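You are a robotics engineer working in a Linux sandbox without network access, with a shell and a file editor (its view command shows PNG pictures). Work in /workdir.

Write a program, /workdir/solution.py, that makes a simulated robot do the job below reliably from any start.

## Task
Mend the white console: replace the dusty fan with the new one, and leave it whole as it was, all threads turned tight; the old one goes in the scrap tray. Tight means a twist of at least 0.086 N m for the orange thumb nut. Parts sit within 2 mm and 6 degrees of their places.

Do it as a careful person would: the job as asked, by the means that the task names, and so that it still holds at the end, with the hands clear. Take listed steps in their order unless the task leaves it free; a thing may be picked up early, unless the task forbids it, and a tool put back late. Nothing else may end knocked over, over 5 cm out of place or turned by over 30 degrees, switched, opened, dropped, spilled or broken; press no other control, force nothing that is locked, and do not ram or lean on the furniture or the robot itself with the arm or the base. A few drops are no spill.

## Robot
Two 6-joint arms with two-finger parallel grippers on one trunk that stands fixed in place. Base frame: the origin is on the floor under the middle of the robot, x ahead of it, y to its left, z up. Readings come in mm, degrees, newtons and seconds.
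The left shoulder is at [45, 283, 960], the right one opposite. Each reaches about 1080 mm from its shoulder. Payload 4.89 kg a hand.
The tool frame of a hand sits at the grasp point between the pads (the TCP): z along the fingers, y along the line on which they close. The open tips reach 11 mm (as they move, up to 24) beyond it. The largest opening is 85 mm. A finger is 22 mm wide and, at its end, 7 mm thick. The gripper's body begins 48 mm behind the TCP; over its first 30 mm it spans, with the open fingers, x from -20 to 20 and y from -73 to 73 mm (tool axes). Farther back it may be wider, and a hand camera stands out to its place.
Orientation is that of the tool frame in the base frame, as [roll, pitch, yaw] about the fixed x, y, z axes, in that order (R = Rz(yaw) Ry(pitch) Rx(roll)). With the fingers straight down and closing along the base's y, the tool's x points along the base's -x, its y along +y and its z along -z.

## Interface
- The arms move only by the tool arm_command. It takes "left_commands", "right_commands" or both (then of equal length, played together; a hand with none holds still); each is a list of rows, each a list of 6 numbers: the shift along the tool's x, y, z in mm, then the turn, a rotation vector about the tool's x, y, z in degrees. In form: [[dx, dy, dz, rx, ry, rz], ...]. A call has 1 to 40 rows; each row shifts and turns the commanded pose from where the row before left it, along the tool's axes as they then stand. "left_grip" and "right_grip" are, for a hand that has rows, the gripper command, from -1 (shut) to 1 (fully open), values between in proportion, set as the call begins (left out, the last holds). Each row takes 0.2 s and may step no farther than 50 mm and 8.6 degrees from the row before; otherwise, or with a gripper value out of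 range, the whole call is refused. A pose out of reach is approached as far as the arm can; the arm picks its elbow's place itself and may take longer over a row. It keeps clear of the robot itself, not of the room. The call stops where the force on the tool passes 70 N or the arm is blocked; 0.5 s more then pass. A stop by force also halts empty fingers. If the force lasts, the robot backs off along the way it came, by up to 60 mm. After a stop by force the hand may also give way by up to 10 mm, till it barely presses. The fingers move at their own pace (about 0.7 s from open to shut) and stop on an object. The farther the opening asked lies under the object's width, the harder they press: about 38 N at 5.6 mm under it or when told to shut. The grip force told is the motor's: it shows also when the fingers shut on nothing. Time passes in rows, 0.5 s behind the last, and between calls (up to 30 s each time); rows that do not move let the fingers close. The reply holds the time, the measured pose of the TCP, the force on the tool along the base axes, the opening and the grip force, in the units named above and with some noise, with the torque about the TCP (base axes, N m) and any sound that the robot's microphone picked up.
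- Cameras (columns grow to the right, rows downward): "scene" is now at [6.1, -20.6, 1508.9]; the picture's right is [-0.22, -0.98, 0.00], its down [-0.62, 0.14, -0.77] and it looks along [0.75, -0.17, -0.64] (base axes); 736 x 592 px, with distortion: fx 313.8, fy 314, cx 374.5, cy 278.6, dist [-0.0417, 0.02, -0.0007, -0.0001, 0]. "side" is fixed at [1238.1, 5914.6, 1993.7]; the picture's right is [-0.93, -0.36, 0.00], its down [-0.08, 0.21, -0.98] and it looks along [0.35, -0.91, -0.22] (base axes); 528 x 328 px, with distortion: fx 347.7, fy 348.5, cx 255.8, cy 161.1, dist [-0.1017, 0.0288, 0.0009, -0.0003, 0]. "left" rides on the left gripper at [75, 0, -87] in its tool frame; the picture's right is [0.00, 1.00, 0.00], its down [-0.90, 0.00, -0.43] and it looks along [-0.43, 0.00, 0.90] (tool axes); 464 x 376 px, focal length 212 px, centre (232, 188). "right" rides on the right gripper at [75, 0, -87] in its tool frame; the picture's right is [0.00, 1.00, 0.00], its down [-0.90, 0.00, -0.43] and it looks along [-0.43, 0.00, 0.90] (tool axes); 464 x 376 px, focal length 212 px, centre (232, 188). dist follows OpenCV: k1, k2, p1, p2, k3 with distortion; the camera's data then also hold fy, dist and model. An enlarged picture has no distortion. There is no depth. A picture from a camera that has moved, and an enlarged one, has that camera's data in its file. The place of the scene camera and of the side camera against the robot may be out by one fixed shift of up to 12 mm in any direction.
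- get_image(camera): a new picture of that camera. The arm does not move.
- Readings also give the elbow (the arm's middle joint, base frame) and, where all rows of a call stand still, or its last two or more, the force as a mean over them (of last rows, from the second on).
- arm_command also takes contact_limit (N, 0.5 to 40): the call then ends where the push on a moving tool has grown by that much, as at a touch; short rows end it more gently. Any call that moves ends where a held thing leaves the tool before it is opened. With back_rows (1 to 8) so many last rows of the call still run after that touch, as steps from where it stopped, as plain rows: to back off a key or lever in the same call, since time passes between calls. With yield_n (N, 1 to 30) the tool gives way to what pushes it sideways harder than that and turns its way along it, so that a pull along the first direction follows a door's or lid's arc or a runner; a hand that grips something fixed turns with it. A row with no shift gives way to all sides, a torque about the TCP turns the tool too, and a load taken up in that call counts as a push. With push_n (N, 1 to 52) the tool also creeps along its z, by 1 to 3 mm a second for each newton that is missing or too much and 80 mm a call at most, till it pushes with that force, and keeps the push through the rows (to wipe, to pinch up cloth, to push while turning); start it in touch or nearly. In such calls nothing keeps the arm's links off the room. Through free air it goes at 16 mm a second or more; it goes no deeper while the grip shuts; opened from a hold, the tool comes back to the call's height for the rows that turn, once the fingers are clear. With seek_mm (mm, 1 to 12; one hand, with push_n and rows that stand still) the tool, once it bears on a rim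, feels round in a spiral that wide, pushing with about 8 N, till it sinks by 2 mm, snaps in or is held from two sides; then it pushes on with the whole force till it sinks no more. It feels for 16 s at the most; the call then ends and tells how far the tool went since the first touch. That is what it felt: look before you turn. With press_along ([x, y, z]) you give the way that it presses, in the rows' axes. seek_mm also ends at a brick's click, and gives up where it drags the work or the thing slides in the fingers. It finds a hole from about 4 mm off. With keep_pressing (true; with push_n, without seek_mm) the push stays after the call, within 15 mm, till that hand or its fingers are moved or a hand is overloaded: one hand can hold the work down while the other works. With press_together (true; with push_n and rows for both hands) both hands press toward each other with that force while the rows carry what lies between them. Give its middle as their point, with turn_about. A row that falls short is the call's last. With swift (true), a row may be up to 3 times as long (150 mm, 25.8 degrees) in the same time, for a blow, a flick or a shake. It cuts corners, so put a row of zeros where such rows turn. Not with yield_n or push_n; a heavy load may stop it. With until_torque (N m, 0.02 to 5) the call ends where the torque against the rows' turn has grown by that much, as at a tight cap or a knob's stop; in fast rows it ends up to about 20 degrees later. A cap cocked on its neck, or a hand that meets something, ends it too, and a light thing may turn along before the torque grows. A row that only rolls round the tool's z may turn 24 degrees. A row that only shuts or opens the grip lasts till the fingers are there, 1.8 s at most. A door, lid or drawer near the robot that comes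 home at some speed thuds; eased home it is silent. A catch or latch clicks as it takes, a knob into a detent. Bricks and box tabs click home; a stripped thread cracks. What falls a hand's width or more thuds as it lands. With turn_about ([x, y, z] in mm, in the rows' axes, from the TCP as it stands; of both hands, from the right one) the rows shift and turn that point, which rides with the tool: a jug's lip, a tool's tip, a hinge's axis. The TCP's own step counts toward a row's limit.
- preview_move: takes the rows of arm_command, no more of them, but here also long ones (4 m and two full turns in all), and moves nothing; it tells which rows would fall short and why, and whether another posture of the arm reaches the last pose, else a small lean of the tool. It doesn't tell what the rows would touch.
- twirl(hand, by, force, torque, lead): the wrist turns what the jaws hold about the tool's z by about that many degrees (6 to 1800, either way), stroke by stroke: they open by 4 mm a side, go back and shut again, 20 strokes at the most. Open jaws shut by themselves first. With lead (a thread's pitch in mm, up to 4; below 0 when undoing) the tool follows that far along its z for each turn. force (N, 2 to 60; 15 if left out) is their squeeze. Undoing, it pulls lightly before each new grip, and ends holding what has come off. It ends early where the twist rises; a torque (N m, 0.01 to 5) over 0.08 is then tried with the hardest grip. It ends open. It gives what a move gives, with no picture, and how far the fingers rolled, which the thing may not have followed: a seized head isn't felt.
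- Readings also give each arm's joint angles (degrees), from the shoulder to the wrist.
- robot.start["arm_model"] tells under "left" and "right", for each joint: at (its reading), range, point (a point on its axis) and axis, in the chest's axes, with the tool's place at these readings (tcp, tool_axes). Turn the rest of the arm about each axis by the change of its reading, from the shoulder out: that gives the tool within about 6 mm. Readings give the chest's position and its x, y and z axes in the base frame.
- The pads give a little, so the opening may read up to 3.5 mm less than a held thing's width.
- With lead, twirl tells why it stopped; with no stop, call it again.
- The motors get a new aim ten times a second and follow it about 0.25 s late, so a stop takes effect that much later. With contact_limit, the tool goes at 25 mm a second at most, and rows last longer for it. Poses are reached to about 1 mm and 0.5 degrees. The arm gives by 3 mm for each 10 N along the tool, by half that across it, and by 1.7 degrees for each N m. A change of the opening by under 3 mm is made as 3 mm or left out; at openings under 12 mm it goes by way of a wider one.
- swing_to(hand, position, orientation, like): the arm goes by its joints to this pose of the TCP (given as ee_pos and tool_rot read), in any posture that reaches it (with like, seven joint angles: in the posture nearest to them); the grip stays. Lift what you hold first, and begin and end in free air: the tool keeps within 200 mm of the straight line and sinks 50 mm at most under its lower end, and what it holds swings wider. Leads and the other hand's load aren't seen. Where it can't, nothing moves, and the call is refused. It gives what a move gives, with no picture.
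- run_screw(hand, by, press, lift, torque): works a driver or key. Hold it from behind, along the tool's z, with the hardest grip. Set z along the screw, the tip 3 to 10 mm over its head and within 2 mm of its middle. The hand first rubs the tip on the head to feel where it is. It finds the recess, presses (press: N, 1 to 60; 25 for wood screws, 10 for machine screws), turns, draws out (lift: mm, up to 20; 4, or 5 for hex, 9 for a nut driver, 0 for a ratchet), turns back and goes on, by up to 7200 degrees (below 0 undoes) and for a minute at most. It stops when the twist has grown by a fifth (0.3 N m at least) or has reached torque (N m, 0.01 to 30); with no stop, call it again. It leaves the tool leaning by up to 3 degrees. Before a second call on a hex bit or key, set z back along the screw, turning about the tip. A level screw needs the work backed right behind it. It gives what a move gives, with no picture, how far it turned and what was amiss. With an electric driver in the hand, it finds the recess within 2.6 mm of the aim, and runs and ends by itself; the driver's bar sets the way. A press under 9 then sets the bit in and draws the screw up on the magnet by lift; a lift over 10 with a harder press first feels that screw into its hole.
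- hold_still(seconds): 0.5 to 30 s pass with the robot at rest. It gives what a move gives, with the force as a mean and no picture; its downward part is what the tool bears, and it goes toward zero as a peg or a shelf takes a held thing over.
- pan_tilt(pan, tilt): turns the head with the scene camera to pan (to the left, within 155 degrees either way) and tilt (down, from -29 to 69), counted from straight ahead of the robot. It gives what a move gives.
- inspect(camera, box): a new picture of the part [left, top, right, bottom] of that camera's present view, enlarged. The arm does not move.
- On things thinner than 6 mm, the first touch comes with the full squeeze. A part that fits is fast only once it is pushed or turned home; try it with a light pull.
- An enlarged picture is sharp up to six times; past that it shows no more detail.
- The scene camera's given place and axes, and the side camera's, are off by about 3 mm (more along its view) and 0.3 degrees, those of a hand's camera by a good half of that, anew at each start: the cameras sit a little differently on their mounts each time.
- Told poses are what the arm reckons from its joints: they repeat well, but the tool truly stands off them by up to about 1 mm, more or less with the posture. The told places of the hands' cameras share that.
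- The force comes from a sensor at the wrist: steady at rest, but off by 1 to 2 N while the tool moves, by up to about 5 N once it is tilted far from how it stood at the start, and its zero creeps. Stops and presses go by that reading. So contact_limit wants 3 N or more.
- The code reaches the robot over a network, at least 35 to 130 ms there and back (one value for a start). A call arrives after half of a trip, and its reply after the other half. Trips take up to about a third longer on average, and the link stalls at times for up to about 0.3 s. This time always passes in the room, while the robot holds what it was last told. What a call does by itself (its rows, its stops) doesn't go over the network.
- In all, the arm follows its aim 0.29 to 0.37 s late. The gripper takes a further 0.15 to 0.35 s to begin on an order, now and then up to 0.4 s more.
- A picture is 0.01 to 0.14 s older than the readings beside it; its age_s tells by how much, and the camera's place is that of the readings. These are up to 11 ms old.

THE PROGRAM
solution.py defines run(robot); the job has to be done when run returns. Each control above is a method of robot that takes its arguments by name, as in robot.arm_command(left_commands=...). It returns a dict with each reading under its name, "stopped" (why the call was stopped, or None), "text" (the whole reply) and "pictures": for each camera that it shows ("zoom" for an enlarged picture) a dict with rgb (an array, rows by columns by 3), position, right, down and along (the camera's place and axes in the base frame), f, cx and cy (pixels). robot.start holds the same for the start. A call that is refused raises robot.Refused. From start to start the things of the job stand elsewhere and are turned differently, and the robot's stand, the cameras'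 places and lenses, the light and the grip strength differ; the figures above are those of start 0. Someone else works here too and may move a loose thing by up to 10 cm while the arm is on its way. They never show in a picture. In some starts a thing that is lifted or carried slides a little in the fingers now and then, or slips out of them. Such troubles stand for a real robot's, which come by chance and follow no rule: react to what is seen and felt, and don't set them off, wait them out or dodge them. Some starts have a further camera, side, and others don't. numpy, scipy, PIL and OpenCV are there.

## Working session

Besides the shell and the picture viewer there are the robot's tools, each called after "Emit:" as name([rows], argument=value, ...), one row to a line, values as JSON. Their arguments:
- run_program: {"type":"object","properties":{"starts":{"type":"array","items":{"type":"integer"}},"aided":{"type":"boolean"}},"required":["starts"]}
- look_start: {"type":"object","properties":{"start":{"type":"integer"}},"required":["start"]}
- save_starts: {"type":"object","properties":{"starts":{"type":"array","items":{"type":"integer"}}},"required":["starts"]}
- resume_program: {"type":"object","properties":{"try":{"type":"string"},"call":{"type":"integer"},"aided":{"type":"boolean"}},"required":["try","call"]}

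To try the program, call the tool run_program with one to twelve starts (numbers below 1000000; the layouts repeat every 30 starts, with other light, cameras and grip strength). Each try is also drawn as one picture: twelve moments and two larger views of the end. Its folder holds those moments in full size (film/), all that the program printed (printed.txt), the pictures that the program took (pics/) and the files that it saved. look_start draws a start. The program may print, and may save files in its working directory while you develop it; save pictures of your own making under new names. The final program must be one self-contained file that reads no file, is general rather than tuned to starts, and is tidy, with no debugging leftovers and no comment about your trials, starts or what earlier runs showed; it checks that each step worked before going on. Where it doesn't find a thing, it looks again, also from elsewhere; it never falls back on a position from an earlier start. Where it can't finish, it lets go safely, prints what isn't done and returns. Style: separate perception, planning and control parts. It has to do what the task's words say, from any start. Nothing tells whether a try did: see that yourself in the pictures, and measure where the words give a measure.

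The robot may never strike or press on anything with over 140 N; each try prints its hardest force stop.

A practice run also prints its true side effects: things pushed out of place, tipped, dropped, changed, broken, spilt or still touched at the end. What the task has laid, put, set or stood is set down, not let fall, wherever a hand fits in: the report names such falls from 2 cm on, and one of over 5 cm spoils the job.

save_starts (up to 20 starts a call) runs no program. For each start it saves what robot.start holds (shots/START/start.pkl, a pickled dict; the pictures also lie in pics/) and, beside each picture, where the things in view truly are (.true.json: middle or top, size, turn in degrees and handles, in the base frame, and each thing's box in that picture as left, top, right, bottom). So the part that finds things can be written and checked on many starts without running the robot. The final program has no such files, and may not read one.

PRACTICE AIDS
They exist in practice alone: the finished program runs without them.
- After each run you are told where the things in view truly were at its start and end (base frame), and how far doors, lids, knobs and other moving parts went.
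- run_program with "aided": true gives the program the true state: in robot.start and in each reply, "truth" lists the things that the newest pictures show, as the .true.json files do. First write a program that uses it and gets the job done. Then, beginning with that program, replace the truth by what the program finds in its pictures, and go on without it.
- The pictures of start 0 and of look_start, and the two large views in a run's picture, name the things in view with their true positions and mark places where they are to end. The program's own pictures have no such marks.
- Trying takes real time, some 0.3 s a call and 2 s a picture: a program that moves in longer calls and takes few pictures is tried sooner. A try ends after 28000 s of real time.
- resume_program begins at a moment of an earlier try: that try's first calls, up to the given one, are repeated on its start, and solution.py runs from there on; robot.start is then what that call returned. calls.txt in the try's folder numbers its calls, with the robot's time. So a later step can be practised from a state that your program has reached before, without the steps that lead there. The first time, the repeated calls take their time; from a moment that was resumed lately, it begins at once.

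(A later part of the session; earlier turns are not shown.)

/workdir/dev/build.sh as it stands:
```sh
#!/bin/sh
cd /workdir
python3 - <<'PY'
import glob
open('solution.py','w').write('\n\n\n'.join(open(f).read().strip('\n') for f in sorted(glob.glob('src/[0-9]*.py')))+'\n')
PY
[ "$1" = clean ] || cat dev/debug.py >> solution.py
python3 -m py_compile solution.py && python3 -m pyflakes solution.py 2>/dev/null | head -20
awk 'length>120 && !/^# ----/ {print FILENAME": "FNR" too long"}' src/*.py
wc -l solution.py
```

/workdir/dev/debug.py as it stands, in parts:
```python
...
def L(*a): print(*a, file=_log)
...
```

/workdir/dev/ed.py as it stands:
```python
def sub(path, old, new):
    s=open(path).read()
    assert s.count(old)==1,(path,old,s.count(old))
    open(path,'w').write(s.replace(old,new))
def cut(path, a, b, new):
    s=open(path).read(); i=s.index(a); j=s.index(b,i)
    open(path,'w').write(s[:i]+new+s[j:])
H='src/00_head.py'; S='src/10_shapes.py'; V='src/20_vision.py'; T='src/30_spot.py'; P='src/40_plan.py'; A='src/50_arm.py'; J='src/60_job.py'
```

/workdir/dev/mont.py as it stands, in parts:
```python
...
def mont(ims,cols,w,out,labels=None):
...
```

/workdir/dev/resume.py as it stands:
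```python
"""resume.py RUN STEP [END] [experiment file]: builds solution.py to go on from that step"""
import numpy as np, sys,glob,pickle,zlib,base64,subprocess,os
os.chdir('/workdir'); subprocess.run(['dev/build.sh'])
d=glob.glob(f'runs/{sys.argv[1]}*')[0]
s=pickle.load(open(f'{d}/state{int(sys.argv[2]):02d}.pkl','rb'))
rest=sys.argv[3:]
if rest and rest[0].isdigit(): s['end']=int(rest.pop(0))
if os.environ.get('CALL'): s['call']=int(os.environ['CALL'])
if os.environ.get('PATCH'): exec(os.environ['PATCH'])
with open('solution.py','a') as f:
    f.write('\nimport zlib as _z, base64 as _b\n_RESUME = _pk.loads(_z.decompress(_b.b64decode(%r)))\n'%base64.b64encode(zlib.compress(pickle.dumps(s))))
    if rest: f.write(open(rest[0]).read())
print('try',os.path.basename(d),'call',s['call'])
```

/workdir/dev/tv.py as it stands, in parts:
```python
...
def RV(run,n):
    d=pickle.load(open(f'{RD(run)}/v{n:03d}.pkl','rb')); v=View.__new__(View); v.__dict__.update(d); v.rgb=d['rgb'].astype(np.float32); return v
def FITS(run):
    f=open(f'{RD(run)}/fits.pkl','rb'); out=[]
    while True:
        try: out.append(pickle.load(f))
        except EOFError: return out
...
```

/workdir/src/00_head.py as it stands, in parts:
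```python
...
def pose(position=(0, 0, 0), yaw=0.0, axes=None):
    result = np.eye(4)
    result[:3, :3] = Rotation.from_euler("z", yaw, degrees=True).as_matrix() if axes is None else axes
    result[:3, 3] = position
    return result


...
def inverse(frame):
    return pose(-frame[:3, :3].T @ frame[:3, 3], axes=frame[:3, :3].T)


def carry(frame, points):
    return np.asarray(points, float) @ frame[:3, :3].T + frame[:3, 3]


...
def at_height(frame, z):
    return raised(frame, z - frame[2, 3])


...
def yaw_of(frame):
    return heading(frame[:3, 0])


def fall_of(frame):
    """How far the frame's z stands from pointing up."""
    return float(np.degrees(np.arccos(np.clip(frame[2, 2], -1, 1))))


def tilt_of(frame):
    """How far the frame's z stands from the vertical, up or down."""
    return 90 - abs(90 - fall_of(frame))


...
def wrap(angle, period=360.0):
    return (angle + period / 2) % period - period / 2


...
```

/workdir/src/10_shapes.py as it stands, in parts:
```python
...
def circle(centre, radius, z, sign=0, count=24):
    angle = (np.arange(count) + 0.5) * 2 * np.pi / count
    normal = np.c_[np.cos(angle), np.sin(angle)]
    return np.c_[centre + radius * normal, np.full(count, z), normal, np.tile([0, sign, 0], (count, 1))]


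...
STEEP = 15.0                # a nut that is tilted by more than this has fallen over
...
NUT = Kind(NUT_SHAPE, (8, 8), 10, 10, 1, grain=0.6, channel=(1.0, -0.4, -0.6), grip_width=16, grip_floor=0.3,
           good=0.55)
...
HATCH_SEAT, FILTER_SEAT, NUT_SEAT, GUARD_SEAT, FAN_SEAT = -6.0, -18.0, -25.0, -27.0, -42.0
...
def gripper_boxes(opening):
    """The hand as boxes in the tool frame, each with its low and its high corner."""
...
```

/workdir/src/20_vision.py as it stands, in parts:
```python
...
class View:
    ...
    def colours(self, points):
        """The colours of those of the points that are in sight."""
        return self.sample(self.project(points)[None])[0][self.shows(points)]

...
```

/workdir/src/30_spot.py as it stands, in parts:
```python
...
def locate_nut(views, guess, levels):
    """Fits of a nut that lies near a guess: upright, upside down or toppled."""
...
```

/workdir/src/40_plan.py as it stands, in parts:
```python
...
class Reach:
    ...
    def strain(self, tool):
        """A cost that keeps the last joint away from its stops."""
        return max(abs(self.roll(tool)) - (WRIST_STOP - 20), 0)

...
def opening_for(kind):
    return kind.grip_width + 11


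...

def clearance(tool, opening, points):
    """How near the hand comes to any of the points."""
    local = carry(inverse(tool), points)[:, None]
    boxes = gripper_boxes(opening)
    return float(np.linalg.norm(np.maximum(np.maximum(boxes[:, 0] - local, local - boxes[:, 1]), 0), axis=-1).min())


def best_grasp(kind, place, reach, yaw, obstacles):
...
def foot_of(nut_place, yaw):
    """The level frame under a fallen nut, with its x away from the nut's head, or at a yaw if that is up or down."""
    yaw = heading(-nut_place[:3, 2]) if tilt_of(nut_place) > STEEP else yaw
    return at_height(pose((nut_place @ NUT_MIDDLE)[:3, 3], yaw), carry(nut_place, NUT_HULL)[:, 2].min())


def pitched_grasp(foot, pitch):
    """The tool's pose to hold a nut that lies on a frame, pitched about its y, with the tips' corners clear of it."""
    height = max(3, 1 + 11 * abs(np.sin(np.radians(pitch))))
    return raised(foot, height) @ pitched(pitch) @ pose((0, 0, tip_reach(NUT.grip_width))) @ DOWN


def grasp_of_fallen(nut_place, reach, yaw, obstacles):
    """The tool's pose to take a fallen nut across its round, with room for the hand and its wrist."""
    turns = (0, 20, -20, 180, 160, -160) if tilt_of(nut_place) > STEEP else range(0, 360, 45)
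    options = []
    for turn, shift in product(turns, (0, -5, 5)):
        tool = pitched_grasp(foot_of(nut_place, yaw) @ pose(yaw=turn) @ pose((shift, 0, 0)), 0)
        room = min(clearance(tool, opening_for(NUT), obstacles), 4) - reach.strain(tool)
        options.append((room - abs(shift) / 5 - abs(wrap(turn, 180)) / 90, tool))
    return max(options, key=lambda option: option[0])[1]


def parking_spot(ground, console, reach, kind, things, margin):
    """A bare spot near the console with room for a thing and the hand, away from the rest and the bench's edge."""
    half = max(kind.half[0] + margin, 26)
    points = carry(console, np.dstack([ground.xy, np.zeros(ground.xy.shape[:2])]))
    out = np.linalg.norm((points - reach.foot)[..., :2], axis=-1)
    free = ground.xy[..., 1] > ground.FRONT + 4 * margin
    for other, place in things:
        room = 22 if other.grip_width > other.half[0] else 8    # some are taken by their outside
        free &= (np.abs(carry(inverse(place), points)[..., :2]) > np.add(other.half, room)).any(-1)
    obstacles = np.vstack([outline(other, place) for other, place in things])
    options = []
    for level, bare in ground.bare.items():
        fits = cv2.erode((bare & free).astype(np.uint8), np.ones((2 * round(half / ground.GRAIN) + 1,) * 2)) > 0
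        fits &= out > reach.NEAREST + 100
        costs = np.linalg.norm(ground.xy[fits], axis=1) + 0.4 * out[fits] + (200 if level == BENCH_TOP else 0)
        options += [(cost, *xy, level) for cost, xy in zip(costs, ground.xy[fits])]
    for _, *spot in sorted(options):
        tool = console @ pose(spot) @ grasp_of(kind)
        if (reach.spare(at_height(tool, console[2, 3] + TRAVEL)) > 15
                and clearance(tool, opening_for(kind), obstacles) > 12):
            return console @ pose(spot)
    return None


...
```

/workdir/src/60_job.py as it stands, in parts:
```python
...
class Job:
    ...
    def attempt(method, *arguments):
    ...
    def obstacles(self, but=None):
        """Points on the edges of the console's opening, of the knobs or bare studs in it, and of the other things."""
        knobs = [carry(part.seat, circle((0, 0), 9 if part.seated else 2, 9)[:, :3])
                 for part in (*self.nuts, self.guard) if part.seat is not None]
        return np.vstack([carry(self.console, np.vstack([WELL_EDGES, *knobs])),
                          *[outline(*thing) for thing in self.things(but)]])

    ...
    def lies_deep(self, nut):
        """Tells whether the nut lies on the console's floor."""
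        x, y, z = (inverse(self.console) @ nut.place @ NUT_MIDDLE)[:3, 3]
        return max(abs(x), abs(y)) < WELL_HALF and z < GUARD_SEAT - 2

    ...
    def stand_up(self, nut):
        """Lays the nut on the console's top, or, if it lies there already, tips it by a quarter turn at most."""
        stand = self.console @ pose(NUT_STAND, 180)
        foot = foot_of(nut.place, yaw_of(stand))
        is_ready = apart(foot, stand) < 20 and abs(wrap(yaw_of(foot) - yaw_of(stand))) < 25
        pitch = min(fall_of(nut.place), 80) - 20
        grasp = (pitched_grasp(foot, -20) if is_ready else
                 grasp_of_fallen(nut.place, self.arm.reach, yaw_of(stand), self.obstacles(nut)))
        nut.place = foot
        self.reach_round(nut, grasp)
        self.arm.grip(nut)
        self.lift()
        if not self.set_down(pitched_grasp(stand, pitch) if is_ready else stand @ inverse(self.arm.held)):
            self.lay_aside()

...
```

View /workdir/dev/t.png

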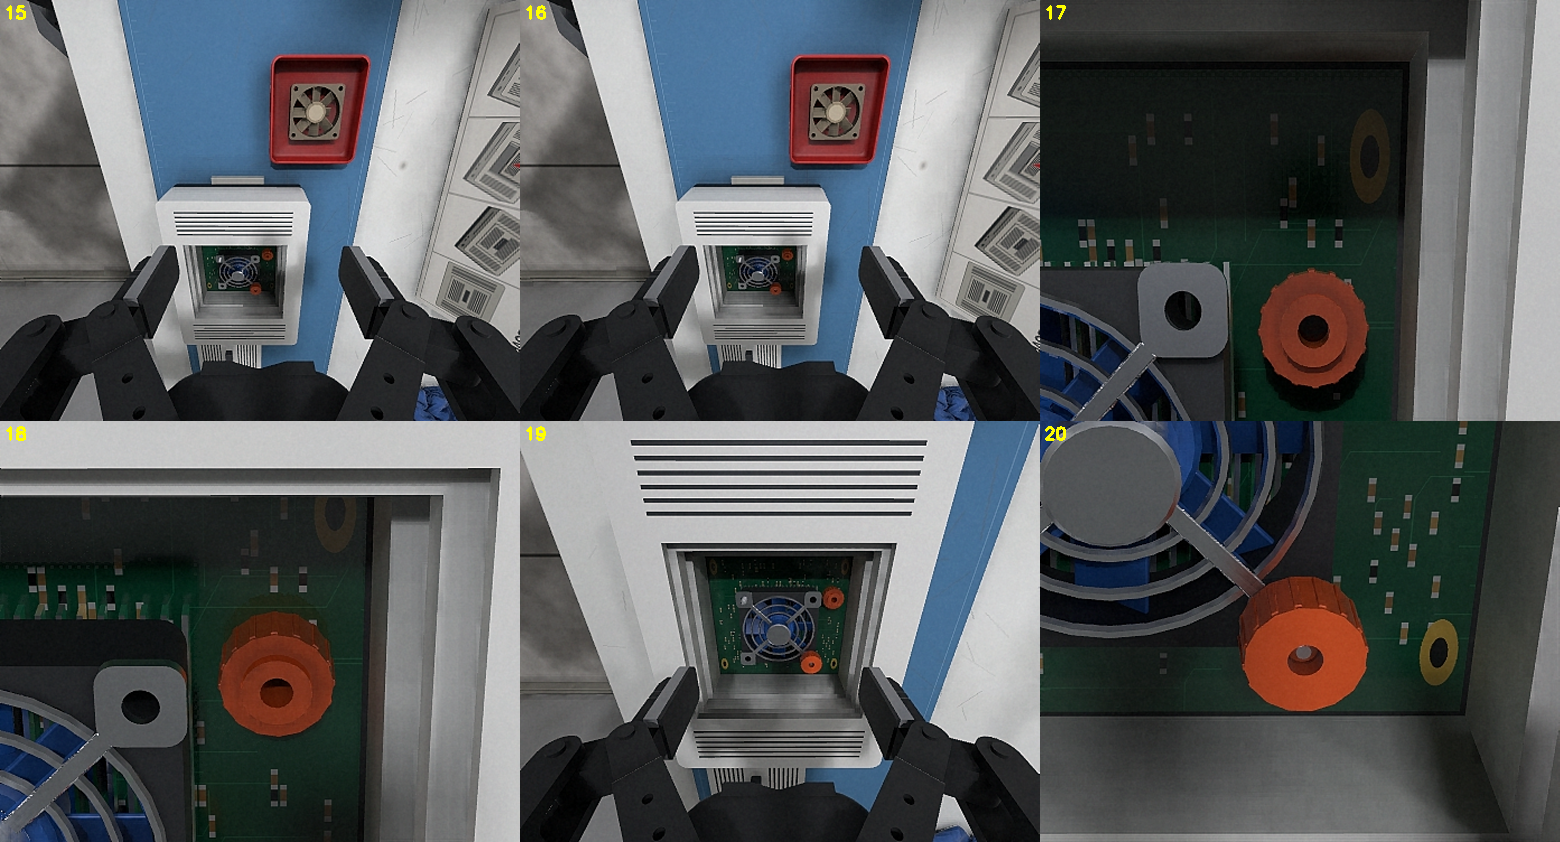

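```bash
cd /workdir; awk '/^take_out first nut/{f=1} f' runs/052_start84/log.txt | grep -v "fit v" | cut -c1-230 | head -70; python3 - <<'EOF'
exec(open('dev/tv.py').read())
ims=[];L=[]
for n in (24,25,32,33):
    v=RV('052',n); ims.append(np.clip(255*(v.rgb[:,:,::-1]/255)**.7,0,255).astype(np.uint8)); L.append(f'{n}')
mont(ims,2,700,'dev/t.png',L)
EOF
```

```text
take_out first nut t849 #419
take first nut t849 #419
find first nut t849 #419
examine first nut t849 #419
  #420 t850  n3 {} [-255.2   -75.87   50.79] y0.17 t0.67 j84 F [0.1, -0.8, 0.4] Tz -0.02 w 70.8 0.1 
  #421 t853  n9 {'t_grip': 1.0} [54.01 42.3  50.02] y-0.23 t0.11 j65 F [-0.9, -0.2, 0.8] Tz -0.01 w 85.1 0.1 
  #422 view 32 zoom
  #423 t855  n4 {'t_grip': 1.0} [-21.57  42.    49.61] y0.27 t0.11 j69 F [-0.1, -1.1, 1.1] Tz 0.01 w 85.1 0.1 
  #424 view 33 zoom
    NUT upright 0.90 [-21.03  42.22 -41.94] axis [0. 0. 1.] other 0.00
    NUT upturned 0.94 [-21.07  42.22 -41.89] axis [-0. -0. -1.] other 0.00
    NUT toppled 0.78 [-21.14  42.25 -41.49] axis [ 0.75 -0.   -0.66] other 0.78
recover first nut t855 #424
stand_up first nut t855 #424
  #425 t859  n8 {} [-21.29  42.28  49.21] y179.87 t0.06 j-110 F [0.1, -1.2, 0.9] Tz -0.01 w 85.1 0.0 
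  #426 t860  n3 {'t_grip': -0.36} [-21.22  42.07  50.51] y179.87 t0.04 j-110 F [0.0, -1.5, 1.3] Tz 0.0 w 27.1 0.1 
  #427 t863  n14 {'_limit': 6} [-21.19  42.22  18.11] y-179.93 t0.22 j-111 F [-1.6, -1.0, 2.7] Tz 0.03 w 27.1 0.0 stopped in row 11 touch
!! stand_up Mishap something is in the way of the fingers at the first nut
!! recover Mishap something is in the way of the fingers at the first nut
!! take Mishap something is in the way of the fingers at the first nut
!! take_out Mishap something is in the way of the fingers at the first nut
take_out first nut t863 #427
take first nut t863 #427
find first nut t863 #427
examine first nut t863 #427
  #428 t864  n2 {} [-21.22  42.35  49.81] y-179.93 t0.13 j-111 F [-0.5, -1.5, 0.7] Tz -0.02 w 27.1 0.0 
  #429 t867  n8 {} [-21.22  42.35  50.01] y0.17 t0.31 j69 F [-0.2, -1.9, 1.4] Tz -0.01 w 27.1 0.0 
  #430 t868  n4 {'t_grip': 1.0} [54.16 41.73 49.72] y0.07 t0.41 j65 F [-0.2, -0.9, 1.5] Tz 0.0 w 84.9 0.0 
  #431 view 34 zoom
  #432 t870  n4 {'t_grip': 1.0} [-21.22  42.49  49.71] y0.07 t0.14 j69 F [0.2, -1.9, 1.7] Tz 0.0 w 84.9 0.0 
  #433 view 35 zoom
    NUT upright 0.91 [-21.19  42.35 -41.32] axis [0. 0. 1.] other 0.00
    NUT upturned 0.96 [-21.22  42.35 -41.31] axis [-0. -0. -1.] other 0.00
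    NUT toppled 0.77 [-21.17  42.41 -40.97] axis [-0.75 -0.    0.66] other 0.77
recover first nut t870 #433
stand_up first nut t870 #433
  #434 t873  n8 {} [-20.94  43.49  49.71] y179.97 t0.36 j-111 F [0.2, -1.6, 1.2] Tz -0.01 w 84.9 0.0 
  #435 t875  n3 {'t_grip': -0.36} [-21.57  42.    49.61] y179.87 t0.35 j-110 F [0.1, -1.1, 1.2] Tz 0.01 w 27.1 0.0 
  #436 t878  n14 {'_limit': 6} [-21.33  42.51  18.21] y179.87 t0.11 j-110 F [0.0, -1.0, 2.2] Tz -0.03 w 27.1 0.1 stopped in row 11 touch
!! stand_up Mishap something is in the way of the fingers at the first nut
!! recover Mishap something is in the way of the fingers at the first nut
!! take Mishap something is in the way of the fingers at the first nut
!! take_out Mishap something is in the way of the fingers at the first nut
take_out first nut t878 #436
take first nut t878 #436
find first nut t878 #436
examine first nut t878 #436
  #437 t879  n2 {} [-21.15  42.57  49.81] y179.87 t0.11 j-110 F [-0.2, -0.7, 0.8] Tz -0.01 w 27.6 0.1 
  #438 t882  n8 {} [-21.22  42.64  49.81] y-0.03 t0.13 j69 F [-0.5, -1.3, 0.9] Tz -0.01 w 27.6 0.1 
  #439 t883  n4 {'t_grip': 1.0} [54.23 41.8  49.42] y-0.03 t0.13 j65 F [-0.1, -1.0, 0.6] Tz 0.0 w 85.1 0.0 
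  #440 view 36 zoom
  #441 t885  n4 {'t_grip': 1.0} [-21.36  42.5   50.61] y0.07 t0.13 j69 F [0.1, -1.3, 1.2] Tz 0.01 w 85.1 0.1 
  #442 view 37 zoom
    NUT upright 0.83 [-21.14  42.06 -42.16] axis [0. 0. 1.] other 0.00
    NUT upturned 0.88 [-21.17  42.08 -42.15] axis [-0. -0. -1.] other 0.00
    NUT toppled 0.77 [-21.08  42.16 -41.84] axis [-0.75 -0.03  0.66] other 0.77
recover first nut t885 #442
stand_up first nut t885 #442
  #443 t888  n8 {} [-20.94  42.64  50.01] y179.97 t0.20 j-111 F [0.1, -1.3, 1.0] Tz 0.0 w 85.1 0.0 
  #444 t890  n3 {'t_grip': -0.36} [-20.94  42.64  49.91] y179.87 t0.16 j-110 F [0.0, -1.4, 0.7] Tz 0.0 w 27.6 0.0 
  #445 t892  n14 {'_limit': 6} [-20.91  42.79  18.01] y179.87 t0.16 j-110 F [-0.5, -1.2, 1.9] Tz 0.01 w 27.6 0.1 stopped in row 11 touch
!! stand_up Mishap something is in the way of the fingers at the first nut
!! recover Mishap something is in the way of the fingers at the first nut
!! take Mishap something is in the way of the fingers at the first nut
!! take_out Mishap something is in the way of the fingers at the first nut
take_out first nut t892 #445
take first nut t892 #445
find first nut t892 #445
examine first nut t892 #445
  #446 t894  n2 {} [-21.43  42.14  49.91] y179.87 t0.16 j-110 F [0.2, -0.8, 1.3] Tz -0.01 w 27.6 0.0 
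```

View /workdir/dev/t.png

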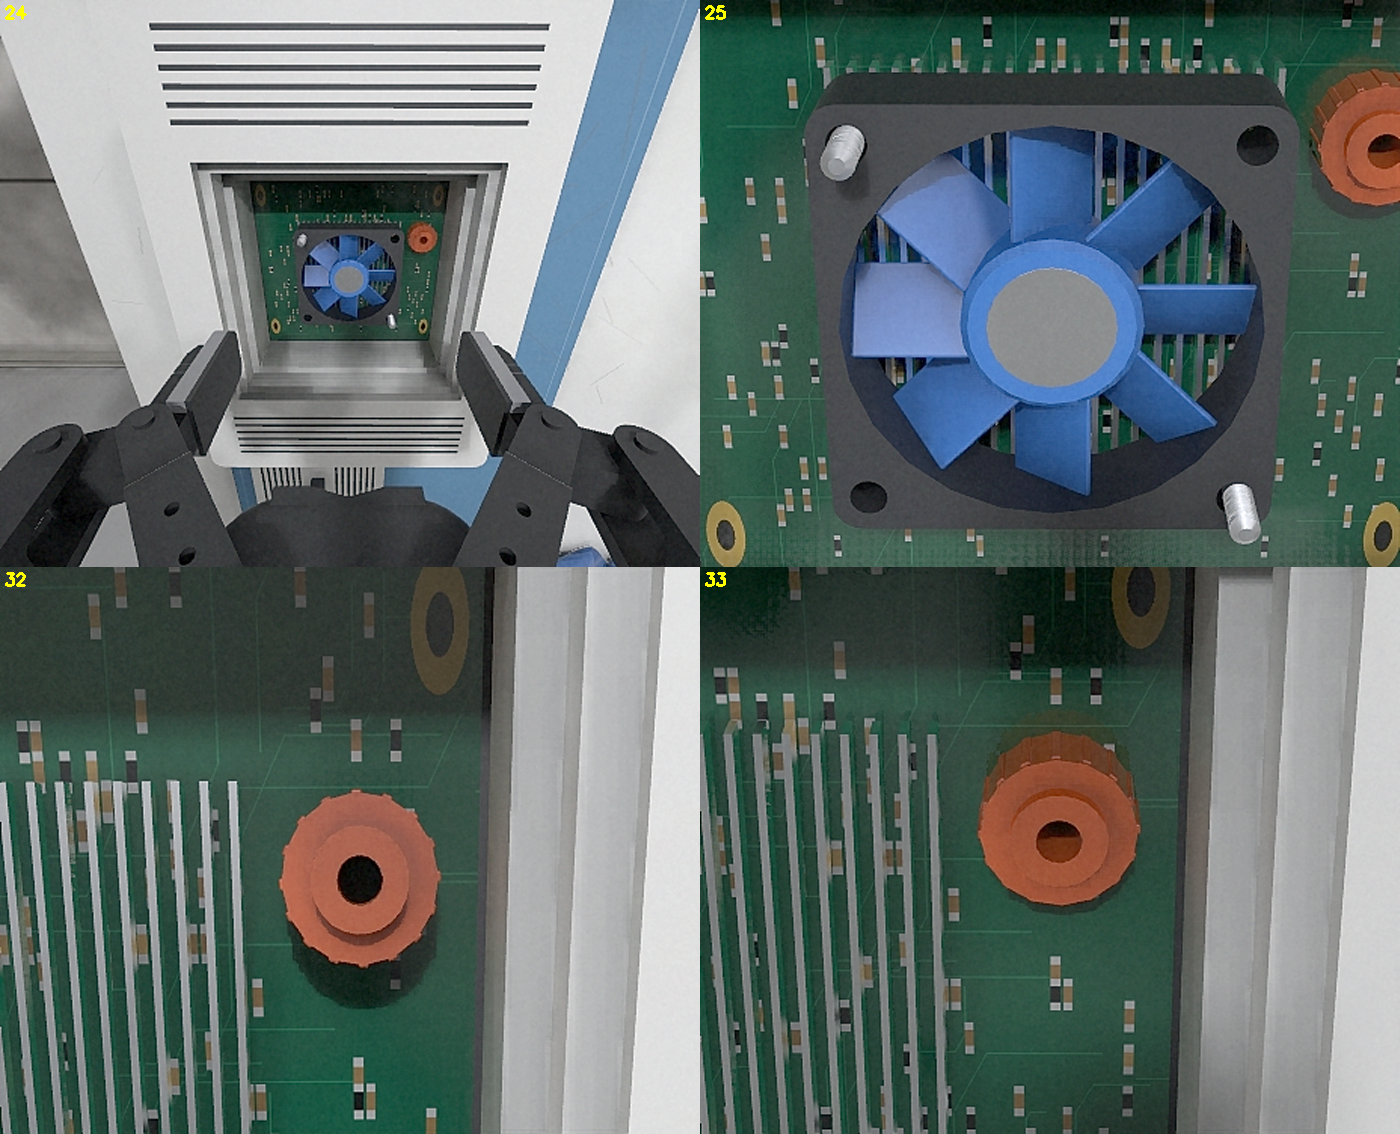

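```bash
cd /workdir; cat > /tmp/e.py <<'EOF'
exec(open('dev/ed.py').read())
cut(P,'def grasp_of_fallen','def parking_spot','''def grasp_of_fallen(foot, stands, reach, obstacles):
    """The tool's pose to take a fallen nut across its round, with room for the hand and its wrist."""
    options = []
    for turn, shift in product(range(0, 360, 45) if stands else (0, 20, -20, 180, 160, -160), (0, -5, 5)):
        tool = pitched_grasp(foot @ pose(yaw=turn) @ pose((shift, 0, 0)), 0)
        room = min(clearance(tool, opening_for(NUT), obstacles), 4) - reach.strain(tool)
        options.append((room - abs(shift) / 10 - abs(wrap(turn, 180)) / 90, tool))
    return max(options, key=lambda option: option[0])[1]


''')
sub(P,'''def clearance(tool, opening, points):
    """How near the hand comes to any of the points."""
    local = carry(inverse(tool), points)[:, None]
    boxes = gripper_boxes(opening)
    return float(np.linalg.norm(np.maximum(np.maximum(boxes[:, 0] - local, local - boxes[:, 1]), 0), axis=-1).min())
''','''def clearance(tool, opening, points):
    """How near the hand comes to any of the points; under 0 if some lie inside it."""
    local = carry(inverse(tool), points)[:, None]
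    boxes = gripper_boxes(opening)
    gaps = np.maximum(boxes[:, 0] - local, local - boxes[:, 1])
    return float((np.linalg.norm(np.maximum(gaps, 0), axis=-1) + np.minimum(gaps.max(-1), 0)).min())
''')
sub(J,'''        foot = foot_of(nut.place, yaw_of(stand))
        is_ready''','''        foot = foot_of(nut.place, yaw_of(stand))
        if self.lies_deep(nut):
            foot = at_height(foot, self.top + FAN_SEAT - 2.5)   # keeps the finger tips over the heat sink
        is_ready''')
sub(J,"grasp_of_fallen(nut.place, self.arm.reach, yaw_of(stand), self.obstacles(nut)))","grasp_of_fallen(foot, tilt_of(nut.place) < STEEP, self.arm.reach, self.obstacles(nut)))")
EOF
python3 /tmp/e.py; cat > dev/ex/nutgap.py <<'EOF'
def _EXPERIMENT(job):
    nut = job.nuts[0]; nut.place = job.console @ pose((-155, 30, 0)); nut.dropped = True
    job.attempt(job.put_in, nut)
EOF
CALL=337 python3 dev/resume.py 049_start84 11 dev/ex/nutgap.py
```

```text
1945 solution.py
try 049_start84 call 337
```

Emit:
resume_program(try="052_start84", call=337, aided=true)

```text
start 84: the program ran to its end; ended at 901 s after 109 calls; force stops 0; side effects: none; picture: runs/053_start84/film.png
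truly, at the start (base frame, mm): new fan middle [489.0, 105.0, 757.0], turned 17.0 degrees; fan hatch middle [746.0, -4.0, 821.0], turned -45.0 degrees; scrap top [661.0, 216.0, 754.0], turned -45.0 degrees; yellow small plug middle [569.0, 358.0, 749.0], turned 135.0 degrees; blue flat plug middle [548.0, 391.0, 749.0], turned 135.0 degrees; scrap tray middle [661.0, 216.0, 762.0], turned -45.0 degrees; purple small plug middle [513.0, 410.0, 749.0], turned 135.0 degrees; red flat plug middle [493.0, 443.0, 749.0], turned 135.0 degrees; green small plug middle [459.0, 463.0, 749.0], turned 135.0 degrees; white console middle [746.0, -4.0, 784.0], turned -45.0 degrees; yellow lead middle [669.0, 458.0, 747.0]; blue lead middle [649.0, 492.0, 747.0]; purple lead middle [613.0, 510.0, 747.0]; lead mat middle [617.0, 514.0, 742.0], turned -45.0 degrees; red lead middle [594.0, 544.0, 747.0]; console work board middle [767.0, 18.0, 749.0], turned -45.0 degrees
truly, at the end (base frame, mm): new fan middle [746.0, -4.0, 783.0], turned 45.0 degrees; fan guard middle [746.0, -5.0, 796.0], turned -45.0 degrees; dust filter middle [397.0, 252.0, 747.0], turned -45.0 degrees; orange thumb nut middle [710.0, -4.0, 798.0], turned 101.0 degrees; orange thumb nut middle [781.0, -4.0, 798.0], turned -170.0 degrees; fan hatch middle [907.0, -209.0, 759.0], turned -45.0 degrees; dusty fan middle [661.0, 217.0, 761.0], turned -45.0 degrees; scrap top [661.0, 216.0, 754.0], turned -45.0 degrees; white console middle [745.0, -4.0, 784.0], turned -45.0 degrees; console work board middle [767.0, 18.0, 749.0], turned -45.0 degrees; scrap tray middle [661.0, 216.0, 762.0], turned -45.0 degrees; green lead middle [559.0, 563.0, 747.0]; green small plug middle [459.0, 463.0, 749.0], turned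 135.0 degrees; console leaflet middle [939.0, 357.0, 873.0], turned -40.0 degrees
time 901.3 calls 446 views 12
```

```bash
cd /workdir; grep -v "fit v" runs/053_start84/log.txt | cut -c1-200 | head -90
```

```text
put_in first nut t0 #337
take first nut t0 #337
find first nut t0 #337
  #338 t678  n3 {'t_grip': 1.0} [-155.24   30.15  160.31] y0.13 t0.12 j78 F [0.2, -0.9, 0.9] Tz -0.03 w 85.1 0.1 
      TRUE new fan [  0.92  -0.9  -41.63] y90.13 t0.11 tilt 0 {}
      TRUE fan guard [  0.93  -2.28 -26.63] y0.13 t0.11 tilt 0 {}
      TRUE dust filter [-426.75  -67.72  -77.26] y0.13 t0.11 tilt 0 {}
      TRUE orange thumb nut [-187.95   23.37  -67.56] y-97.87 t0.11 tilt 180 {}
      TRUE orange thumb nut [ 25.62  23.94 -24.69] y-125.87 t0.11 tilt 0 {}
      TRUE fan hatch [259.77 -31.46 -67.72] y0.13 t0.11 tilt 0 {}
      TRUE dusty fan [-215.69   94.73  -63.68] y0.13 t0.11 tilt 0 {}
      TRUE scrap tray [-214.99   94.01  -67.68] y0.13 t0.11 tilt 0 {}
      TRUE white console [  0.2   -1.65 -67.63] y0.13 t0.11 tilt 0 {}
  #339 view 1
examine first nut t678 #339
  #340 t681  n5 {'t_grip': 1.0} [-118.1    26.07   49.69] y-0.37 t0.12 j76 F [-0.1, -0.6, 1.1] Tz 0.01 w 85.1 0.1 
  #341 view 2 zoom
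  #342 t683  n4 {'t_grip': 1.0} [-193.97   25.97   50.63] y0.13 t0.11 j81 F [0.7, -0.6, 0.6] Tz -0.01 w 85.1 0.2 
  #343 view 3 zoom
    NUT upright 0.91 [-188.25   24.74  -64.02] axis [0. 0. 1.] other 0.00
    NUT upturned 0.92 [-188.27   24.74  -64.02] axis [-0. -0. -1.] other 0.00
    NUT toppled 0.71 [-187.87   25.16  -64.25] axis [ 0.23 -0.77 -0.59] other 0.71
recover first nut t683 #343
stand_up first nut t683 #343
  #344 t689  n13 {'t_grip': -0.36} [-187.82   25.35   49.83] y89.83 t0.11 j-9 F [-0.6, -1.1, 0.9] Tz 0.0 w 27.1 0.0 
  #345 t694  n20 {'_limit': 6} [-188.36   24.43  -26.37] y89.83 t0.11 j-9 F [-0.2, -1.4, 0.3] Tz 0.01 w 27.1 0.0 
  #346 t696  n6 {'_limit': 6} [-188.51   24.83  -40.97] y89.83 t0.11 j-9 F [0.2, -1.1, 1.4] Tz 0.02 w 27.1 0.1 
  #347 t697  n1 {'t_grip': -0.59} [-188.37   24.83  -40.97] y90.33 t0.11 j-10 F [-0.1, -1.1, 1.4] Tz 0.03 w 17.2 0.0 
  #348 t698  n1 {'t_grip': -1.0} [-188.37   24.83  -40.97] y90.33 t0.11 j-10 F [0.0, -1.1, 1.4] Tz 0.03 w 16.1 42.5 
      TRUE orange thumb nut [-187.25   24.07  -67.57] y-97.87 t0.11 tilt 178 {}
  #349 t700  n5 {'_limit': 9.6} [-188.29   24.35  -30.57] y90.33 t0.11 j-10 F [0.1, -1.0, -0.3] Tz 0.0 w 16.1 42.3 
      TRUE orange thumb nut [-187.95   23.38  -57.56] y-97.87 t0.11 tilt 178 {}
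  #350 t702  n3 {} [-188.1    24.78   50.43] y90.33 t0.39 j-10 F [0.2, -1.2, -0.1] Tz -0.01 w 16.1 42.1 
      TRUE orange thumb nut [-187.9    23.53   23.44] y-97.87 t0.11 tilt 178 {}
set_down  t702 #350
  #351 t704  n9 {} [-94.99   0.69  57.22] y147.33 t0.25 j-74 F [-0.3, -1.0, 0.4] Tz 0.0 w 16.1 42.5 
      TRUE orange thumb nut [-94.5   -0.28  30.43] y-40.87 t0.11 tilt 178 {}
  #352 t708  n18 {'_limit': 4.0} [-94.51   0.14  26.72] y147.33 t0.25 j-74 F [0.4, -1.1, 2.2] Tz 0.02 w 16.1 42.4 stopped in row 14 touch
      TRUE orange thumb nut [-93.81  -1.04   0.43] y-40.87 t0.11 tilt 178 {}
  #353 t709  n1 {'t_grip': -0.36} [-94.51   0.14  26.72] y147.33 t0.25 j-74 F [0.1, -1.2, 1.4] Tz 0.02 w 26.9 0.0 
      TRUE orange thumb nut [-93.81  -1.04   0.43] y-41.87 t0.11 tilt 180 {}
  #354 t710  n2 {} [-94.49  -0.23  56.73] y147.33 t0.25 j-74 F [0.1, -0.9, 0.7] Tz -0.02 w 26.9 0.0 
find first nut t710 #354
examine first nut t710 #354
  #355 t713  n7 {} [-94.42  -0.3   56.93] y0.23 t0.17 j73 F [-0.1, -1.5, 0.7] Tz 0.0 w 26.9 0.1 
  #356 t714  n4 {'t_grip': 1.0} [-19.89   0.7   49.18] y-0.17 t0.11 j68 F [0.0, -1.5, 0.7] Tz 0.01 w 85.1 0.0 
  #357 view 4 zoom
  #358 t716  n4 {'t_grip': 1.0} [-94.14  -0.31  51.03] y-0.17 t0.11 j73 F [0.1, -1.7, 0.8] Tz -0.02 w 85.1 0.2 
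  #359 view 5 zoom
    NUT upright 0.91 [-94.12   0.15   4.15] axis [0. 0. 1.] other 0.00
    NUT upturned 0.91 [-94.13   0.15   4.14] axis [-0. -0. -1.] other 0.00
    NUT toppled 0.73 [-93.85   0.18   3.83] axis [-0.36  0.67  0.65] other 0.73
stand_up first nut t716 #359
  #360 t720  n8 {} [-93.93  -0.38  51.03] y-179.67 t0.17 j-107 F [0.2, -1.3, 0.6] Tz 0.0 w 85.1 0.1 
  #361 t721  n5 {'t_grip': -0.36} [-81.12   0.02  59.92] y179.90 t19.83 j-114 F [-1.1, -0.2, 1.3] Tz -0.06 w 27.6 0.1 
  #362 t723  n5 {'_limit': 6} [-81.21   0.19  40.52] y179.79 t20.14 j-114 F [-0.8, -0.6, 1.6] Tz -0.06 w 27.6 0.0 
  #363 t725  n6 {'_limit': 6} [-86.59  -0.13  27.42] y179.79 t20.14 j-114 F [-0.4, -0.5, 1.4] Tz -0.05 w 27.6 0.0 
  #364 t726  n1 {'t_grip': -0.59} [-86.59  -0.13  27.52] y179.79 t20.14 j-114 F [-0.4, -0.4, 1.5] Tz -0.04 w 17.7 0.1 
  #365 t728  n1 {'t_grip': -1.0} [-86.66  -0.2   27.52] y179.79 t20.14 j-114 F [-0.5, -0.4, 1.7] Tz -0.05 w 16.1 42.6 
  #366 t730  n5 {'_limit': 9.6} [-86.09   0.67  38.22] y179.79 t20.14 j-114 F [-0.2, -0.2, 0.7] Tz -0.05 w 16.1 43.0 
      TRUE orange thumb nut [-93.1   -0.31  11.42] y-41.87 t0.11 tilt 180 {}
  #367 t731  n2 {} [-86.01   0.62  50.42] y179.79 t20.14 j-114 F [-0.5, -0.3, 0.8] Tz -0.05 w 16.1 43.2 
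      TRUE orange thumb nut [-93.09  -0.29  23.42] y-41.87 t0.11 tilt 180 {}
set_down  t731 #367
  #368 t734  n12 {} [-115.7    -1.     52.24] y179.71 t60.07 j-89 F [2.2, -3.6, -1.4] Tz 0.11 w 15.6 42.4 
      TRUE orange thumb nut [-94.5   -1.7   30.43] y-51.87 t0.11 tilt 100 {}
  #369 t738  n18 {'_limit': 4.0} [-115.86   -1.19   21.94] y179.81 t60.07 j-89 F [2.3, -3.1, 0.1] Tz 0.11 w 15.6 42.8 stopped in row 15 touch
      TRUE orange thumb nut [-94.52  -1.75   0.43] y-52.87 t0.11 tilt 100 {}
  #370 t739  n1 {'t_grip': -0.36} [-115.93   -1.27   21.84] y179.81 t60.07 j-89 F [2.1, -3.2, -0.7] Tz 0.1 w 27.1 0.1 
      TRUE orange thumb nut [-96.64  -2.47  -2.57] y-86.87 t0.11 tilt 90 {}
  #371 t740  n2 {} [-115.7    -0.86   52.14] y179.81 t59.97 j-89 F [2.7, -3.3, -1.4] Tz 0.04 w 27.1 0.1 
find first nut t740 #371
examine first nut t740 #371
  #372 t743  n8 {} [-115.7    -1.     52.04] y0.91 t59.97 j90 F [2.3, -2.8, -1.2] Tz 0.03 w 27.1 0.1 
  #373 t746  n10 {'t_grip': 1.0} [-15.22  -1.26  49.88] y0.23 t0.16 j68 F [-0.1, -0.7, 0.9] Tz 0.0 w 85.1 0.1 
  #374 view 6 zoom
  #375 t747  n4 {'t_grip': 1.0} [-90.18  -0.45  50.12] y-0.27 t0.26 j73 F [0.5, -1.6, 0.5] Tz 0.0 w 85.1 0.1 
  #376 view 7 zoom
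    NUT upright 0.27 [-94.59  -0.43   6.45] axis [0. 0. 1.] other 0.00
    NUT upturned 0.26 [-94.94  -0.26   3.5 ] axis [-0. -0. -1.] other 0.00
    NUT toppled 0.80 [-96.21  -0.73   7.56] axis [ 1.    0.03 -0.  ] other 0.68
stand_up first nut t747 #376
  #377 t752  n8 {} [-90.04  -0.45  49.92] y-178.17 t0.41 j-109 F [-0.4, -1.4, 0.6] Tz -0.01 w 85.1 0.1 
  #378 t754  n5 {'t_grip': -0.36} [-83.46  -0.2   60.22] y-178.70 t19.94 j-116 F [0.1, -0.7, 1.0] Tz -0.04 w 26.9 0.0 
  #379 t756  n6 {'_limit': 6} [-83.68  -0.59  39.32] y-178.30 t20.24 j-116 F [-0.2, 0.2, 2.0] Tz -0.02 w 26.9 0.1 
  #380 t758  n6 {'_limit': 6} [-88.35  -0.77  27.22] y-178.30 t20.24 j-116 F [-0.2, -0.8, 2.0] Tz -0.05 w 26.9 0.1 
  #381 t759  n1 {'t_grip': -0.59} [-88.35  -0.77  27.32] y-178.30 t20.24 j-116 F [-0.6, -0.7, 1.9] Tz -0.05 w 17.7 0.2 
  #382 t760  n1 {'t_grip': -1.0} [-88.35  -0.77  27.32] y-178.30 t20.24 j-116 F [-0.3, -0.5, 2.3] Tz -0.03 w 14.7 42.9 
      TRUE orange thumb nut [-96.64  -2.47  -2.57] y-86.87 t0.11 tilt 90 {}
  #383 t762  n5 {'_limit': 9.6} [-88.21  -0.75  37.22] y-178.30 t20.24 j-116 F [-1.1, -0.1, 0.8] Tz -0.08 w 14.7 42.2 
```

```bash
cd /workdir; cat > dev/t14.py <<'EOF'
exec(open('dev/tv.py').read())
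import sys
from multiprocessing import Pool
def shade(view, place):
    inner, ring, outer = (np.median(view.colours(carry(place, circle((0, 0), r, 9)[:, :3]))[:, 0]) for r in (3.6, 5.6, 7.0))
    return ring / min(inner, outer)
def one(run):
    out=[]
    run=run[5:]; F=[f for f in FITS(run) if f[1]=='NUT' and len(f[2])>1 and f[3][0]==14]
    ns=sorted({f[0] for f in F}); G={f[0]:f[2][-1] for f in F[::-1]}
    for a,b in zip(ns[::2],ns[1::2]):
        vs=[RV(run,a),RV(run,b)]; g=G[a]; top=vs[0].console[2,3]; lv=top+np.array([-78,-68,-64,-25,-17,0.])
        fs=locate_nut(vs,g,lv)
        up,dn,tp=[max([f for f in fs if t(fall_of(f.place))],key=lambda f:f.merit,default=None) for t in (lambda a:a<5,lambda a:a>175,lambda a:5<a<175)]
        if up is None or up.merit<.55: continue
        out.append('%s %2d %.2f %.2f | %.2f %.2f'%(run,a,up.merit,dn.merit,shade(vs[0],up.place),shade(vs[1],up.place)))
    return out
for o in Pool(2).map(one,sorted(sum((glob.glob('runs/'+p) for p in sys.argv[1:]),[]))):
    for l in o: print(l)
EOF
python3 dev/t14.py '04[129]_*' '05[1-3]_*' | paste - - - -
```

```text
041_start53 39 0.96 0.83 | 1.00 1.00	041_start53 44 0.95 0.79 | 1.00 1.00	041_start54 39 0.96 0.82 | 1.00 1.00	041_start54 44 0.95 0.84 | 1.00 1.01
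041_start55 39 0.97 0.83 | 1.00 1.00	041_start55 44 0.92 0.83 | 1.00 1.00	041_start56 39 0.93 0.78 | 1.00 1.00	041_start56 44 0.97 0.83 | 1.00 1.00
041_start58 39 0.91 0.77 | 1.00 1.00	041_start58 44 0.83 0.78 | 1.00 1.00	041_start59 39 0.92 0.82 | 1.00 1.00	041_start59 44 0.86 0.76 | 1.00 1.00
041_start60 39 0.98 0.84 | 1.00 1.00	041_start60 44 0.96 0.83 | 1.00 1.00	041_start60 51 0.97 0.83 | 1.00 1.00	041_start61 39 0.92 0.84 | 1.01 1.00
041_start61 44 0.92 0.84 | 1.00 1.00	041_start62 39 0.98 0.83 | 1.00 1.00	041_start62 44 0.96 0.77 | 1.00 1.00	041_start63 39 0.90 0.75 | 1.00 1.00
041_start63 44 0.88 0.79 | 1.00 1.00	041_start64 42 0.94 0.75 | 1.00 1.00	041_start64 47 0.98 0.84 | 1.00 1.00	041_start65 39 0.95 0.82 | 1.00 1.00
041_start65 46 0.92 0.84 | 1.00 1.00	041_start65 51 0.96 0.75 | 1.00 1.00	042_start66 43 0.89 0.76 | 1.00 1.00	042_start66 48 0.89 0.79 | 1.00 1.00
042_start67 42 0.94 0.83 | 1.00 1.00	042_start67 47 0.92 0.73 | 1.00 1.00	042_start68 42 0.98 0.83 | 1.00 1.00	042_start68 47 0.90 0.82 | 1.01 1.00
042_start69 39 0.97 0.82 | 1.00 1.00	042_start69 44 0.97 0.79 | 1.00 1.00	042_start70 39 0.93 0.75 | 1.00 1.00	042_start70 46 0.96 0.81 | 1.00 1.00
042_start70 51 0.95 0.70 | 1.00 1.00	042_start71 42 0.95 0.83 | 1.01 1.01	042_start71 47 0.97 0.83 | 1.00 1.00	042_start72 42 0.87 0.77 | 1.00 1.00
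042_start72 47 0.97 0.83 | 1.00 1.00	042_start75 39 0.97 0.80 | 1.00 1.00	042_start75 44 0.96 0.82 | 1.00 0.99	042_start76 42 0.93 0.78 | 1.00 1.00
042_start76 47 0.96 0.83 | 1.00 1.00	042_start77 39 0.96 0.81 | 1.00 1.00	042_start77 44 0.97 0.83 | 1.00 1.00	049_start78 39 0.95 0.80 | 1.00 1.00
049_start78 44 0.93 0.71 | 1.00 1.00	049_start79 49 0.88 0.77 | 1.00 1.00	049_start79 54 0.92 0.83 | 1.00 1.00	049_start80 42 0.90 0.82 | 1.00 1.00
049_start80 47 0.97 0.83 | 1.00 1.01	049_start80 50 0.97 0.83 | 1.00 1.00	049_start80 52 0.95 0.83 | 1.01 1.00	049_start80 56 0.96 0.82 | 1.00 1.01
049_start81 39 0.97 0.82 | 1.00 1.00	049_start81 44 0.88 0.83 | 1.00 0.99	049_start82 39 0.98 0.83 | 1.00 1.00	049_start82 44 0.91 0.78 | 1.00 1.00
049_start83 42 0.98 0.83 | 1.00 1.00	049_start83 47 0.96 0.76 | 1.00 1.01	049_start84 39 0.97 0.83 | 1.00 1.00	049_start84 44 0.96 0.83 | 1.00 1.00
049_start85 39 0.96 0.83 | 1.00 1.00	049_start85 44 0.96 0.83 | 1.00 1.01	049_start86 42 0.96 0.81 | 1.00 1.00	049_start86 47 0.97 0.82 | 1.01 1.01
049_start87 39 0.96 0.83 | 1.00 1.00	049_start87 44 0.89 0.78 | 1.00 1.00	049_start88 39 0.95 0.83 | 1.00 1.00	049_start88 44 0.95 0.83 | 1.00 1.00
049_start89 42 0.95 0.83 | 1.00 1.00	049_start89 47 0.97 0.82 | 1.00 1.00	051_start84  1 0.94 0.83 | 1.01 1.01	051_start84  3 0.92 0.80 | 1.00 1.10
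051_start84  7 0.87 0.95 | 0.89 0.93	051_start84 11 0.97 0.77 | 1.00 1.00	051_start84 13 0.94 0.82 | 1.00 1.10	052_start84  1 0.93 0.83 | 1.00 0.99
052_start84  5 0.92 0.84 | 1.01 1.01	052_start84  9 0.97 0.82 | 1.00 1.02	052_start84 13 0.93 0.82 | 1.00 1.00	052_start84 17 0.80 0.90 | 0.89 0.92
052_start84 32 0.87 0.95 | 0.83 0.98	053_start84  2 0.92 0.93 | 0.87 0.98	053_start84  4 0.92 0.91 | 0.89 0.99	053_start84  8 0.98 0.81 | 1.00 1.00
```

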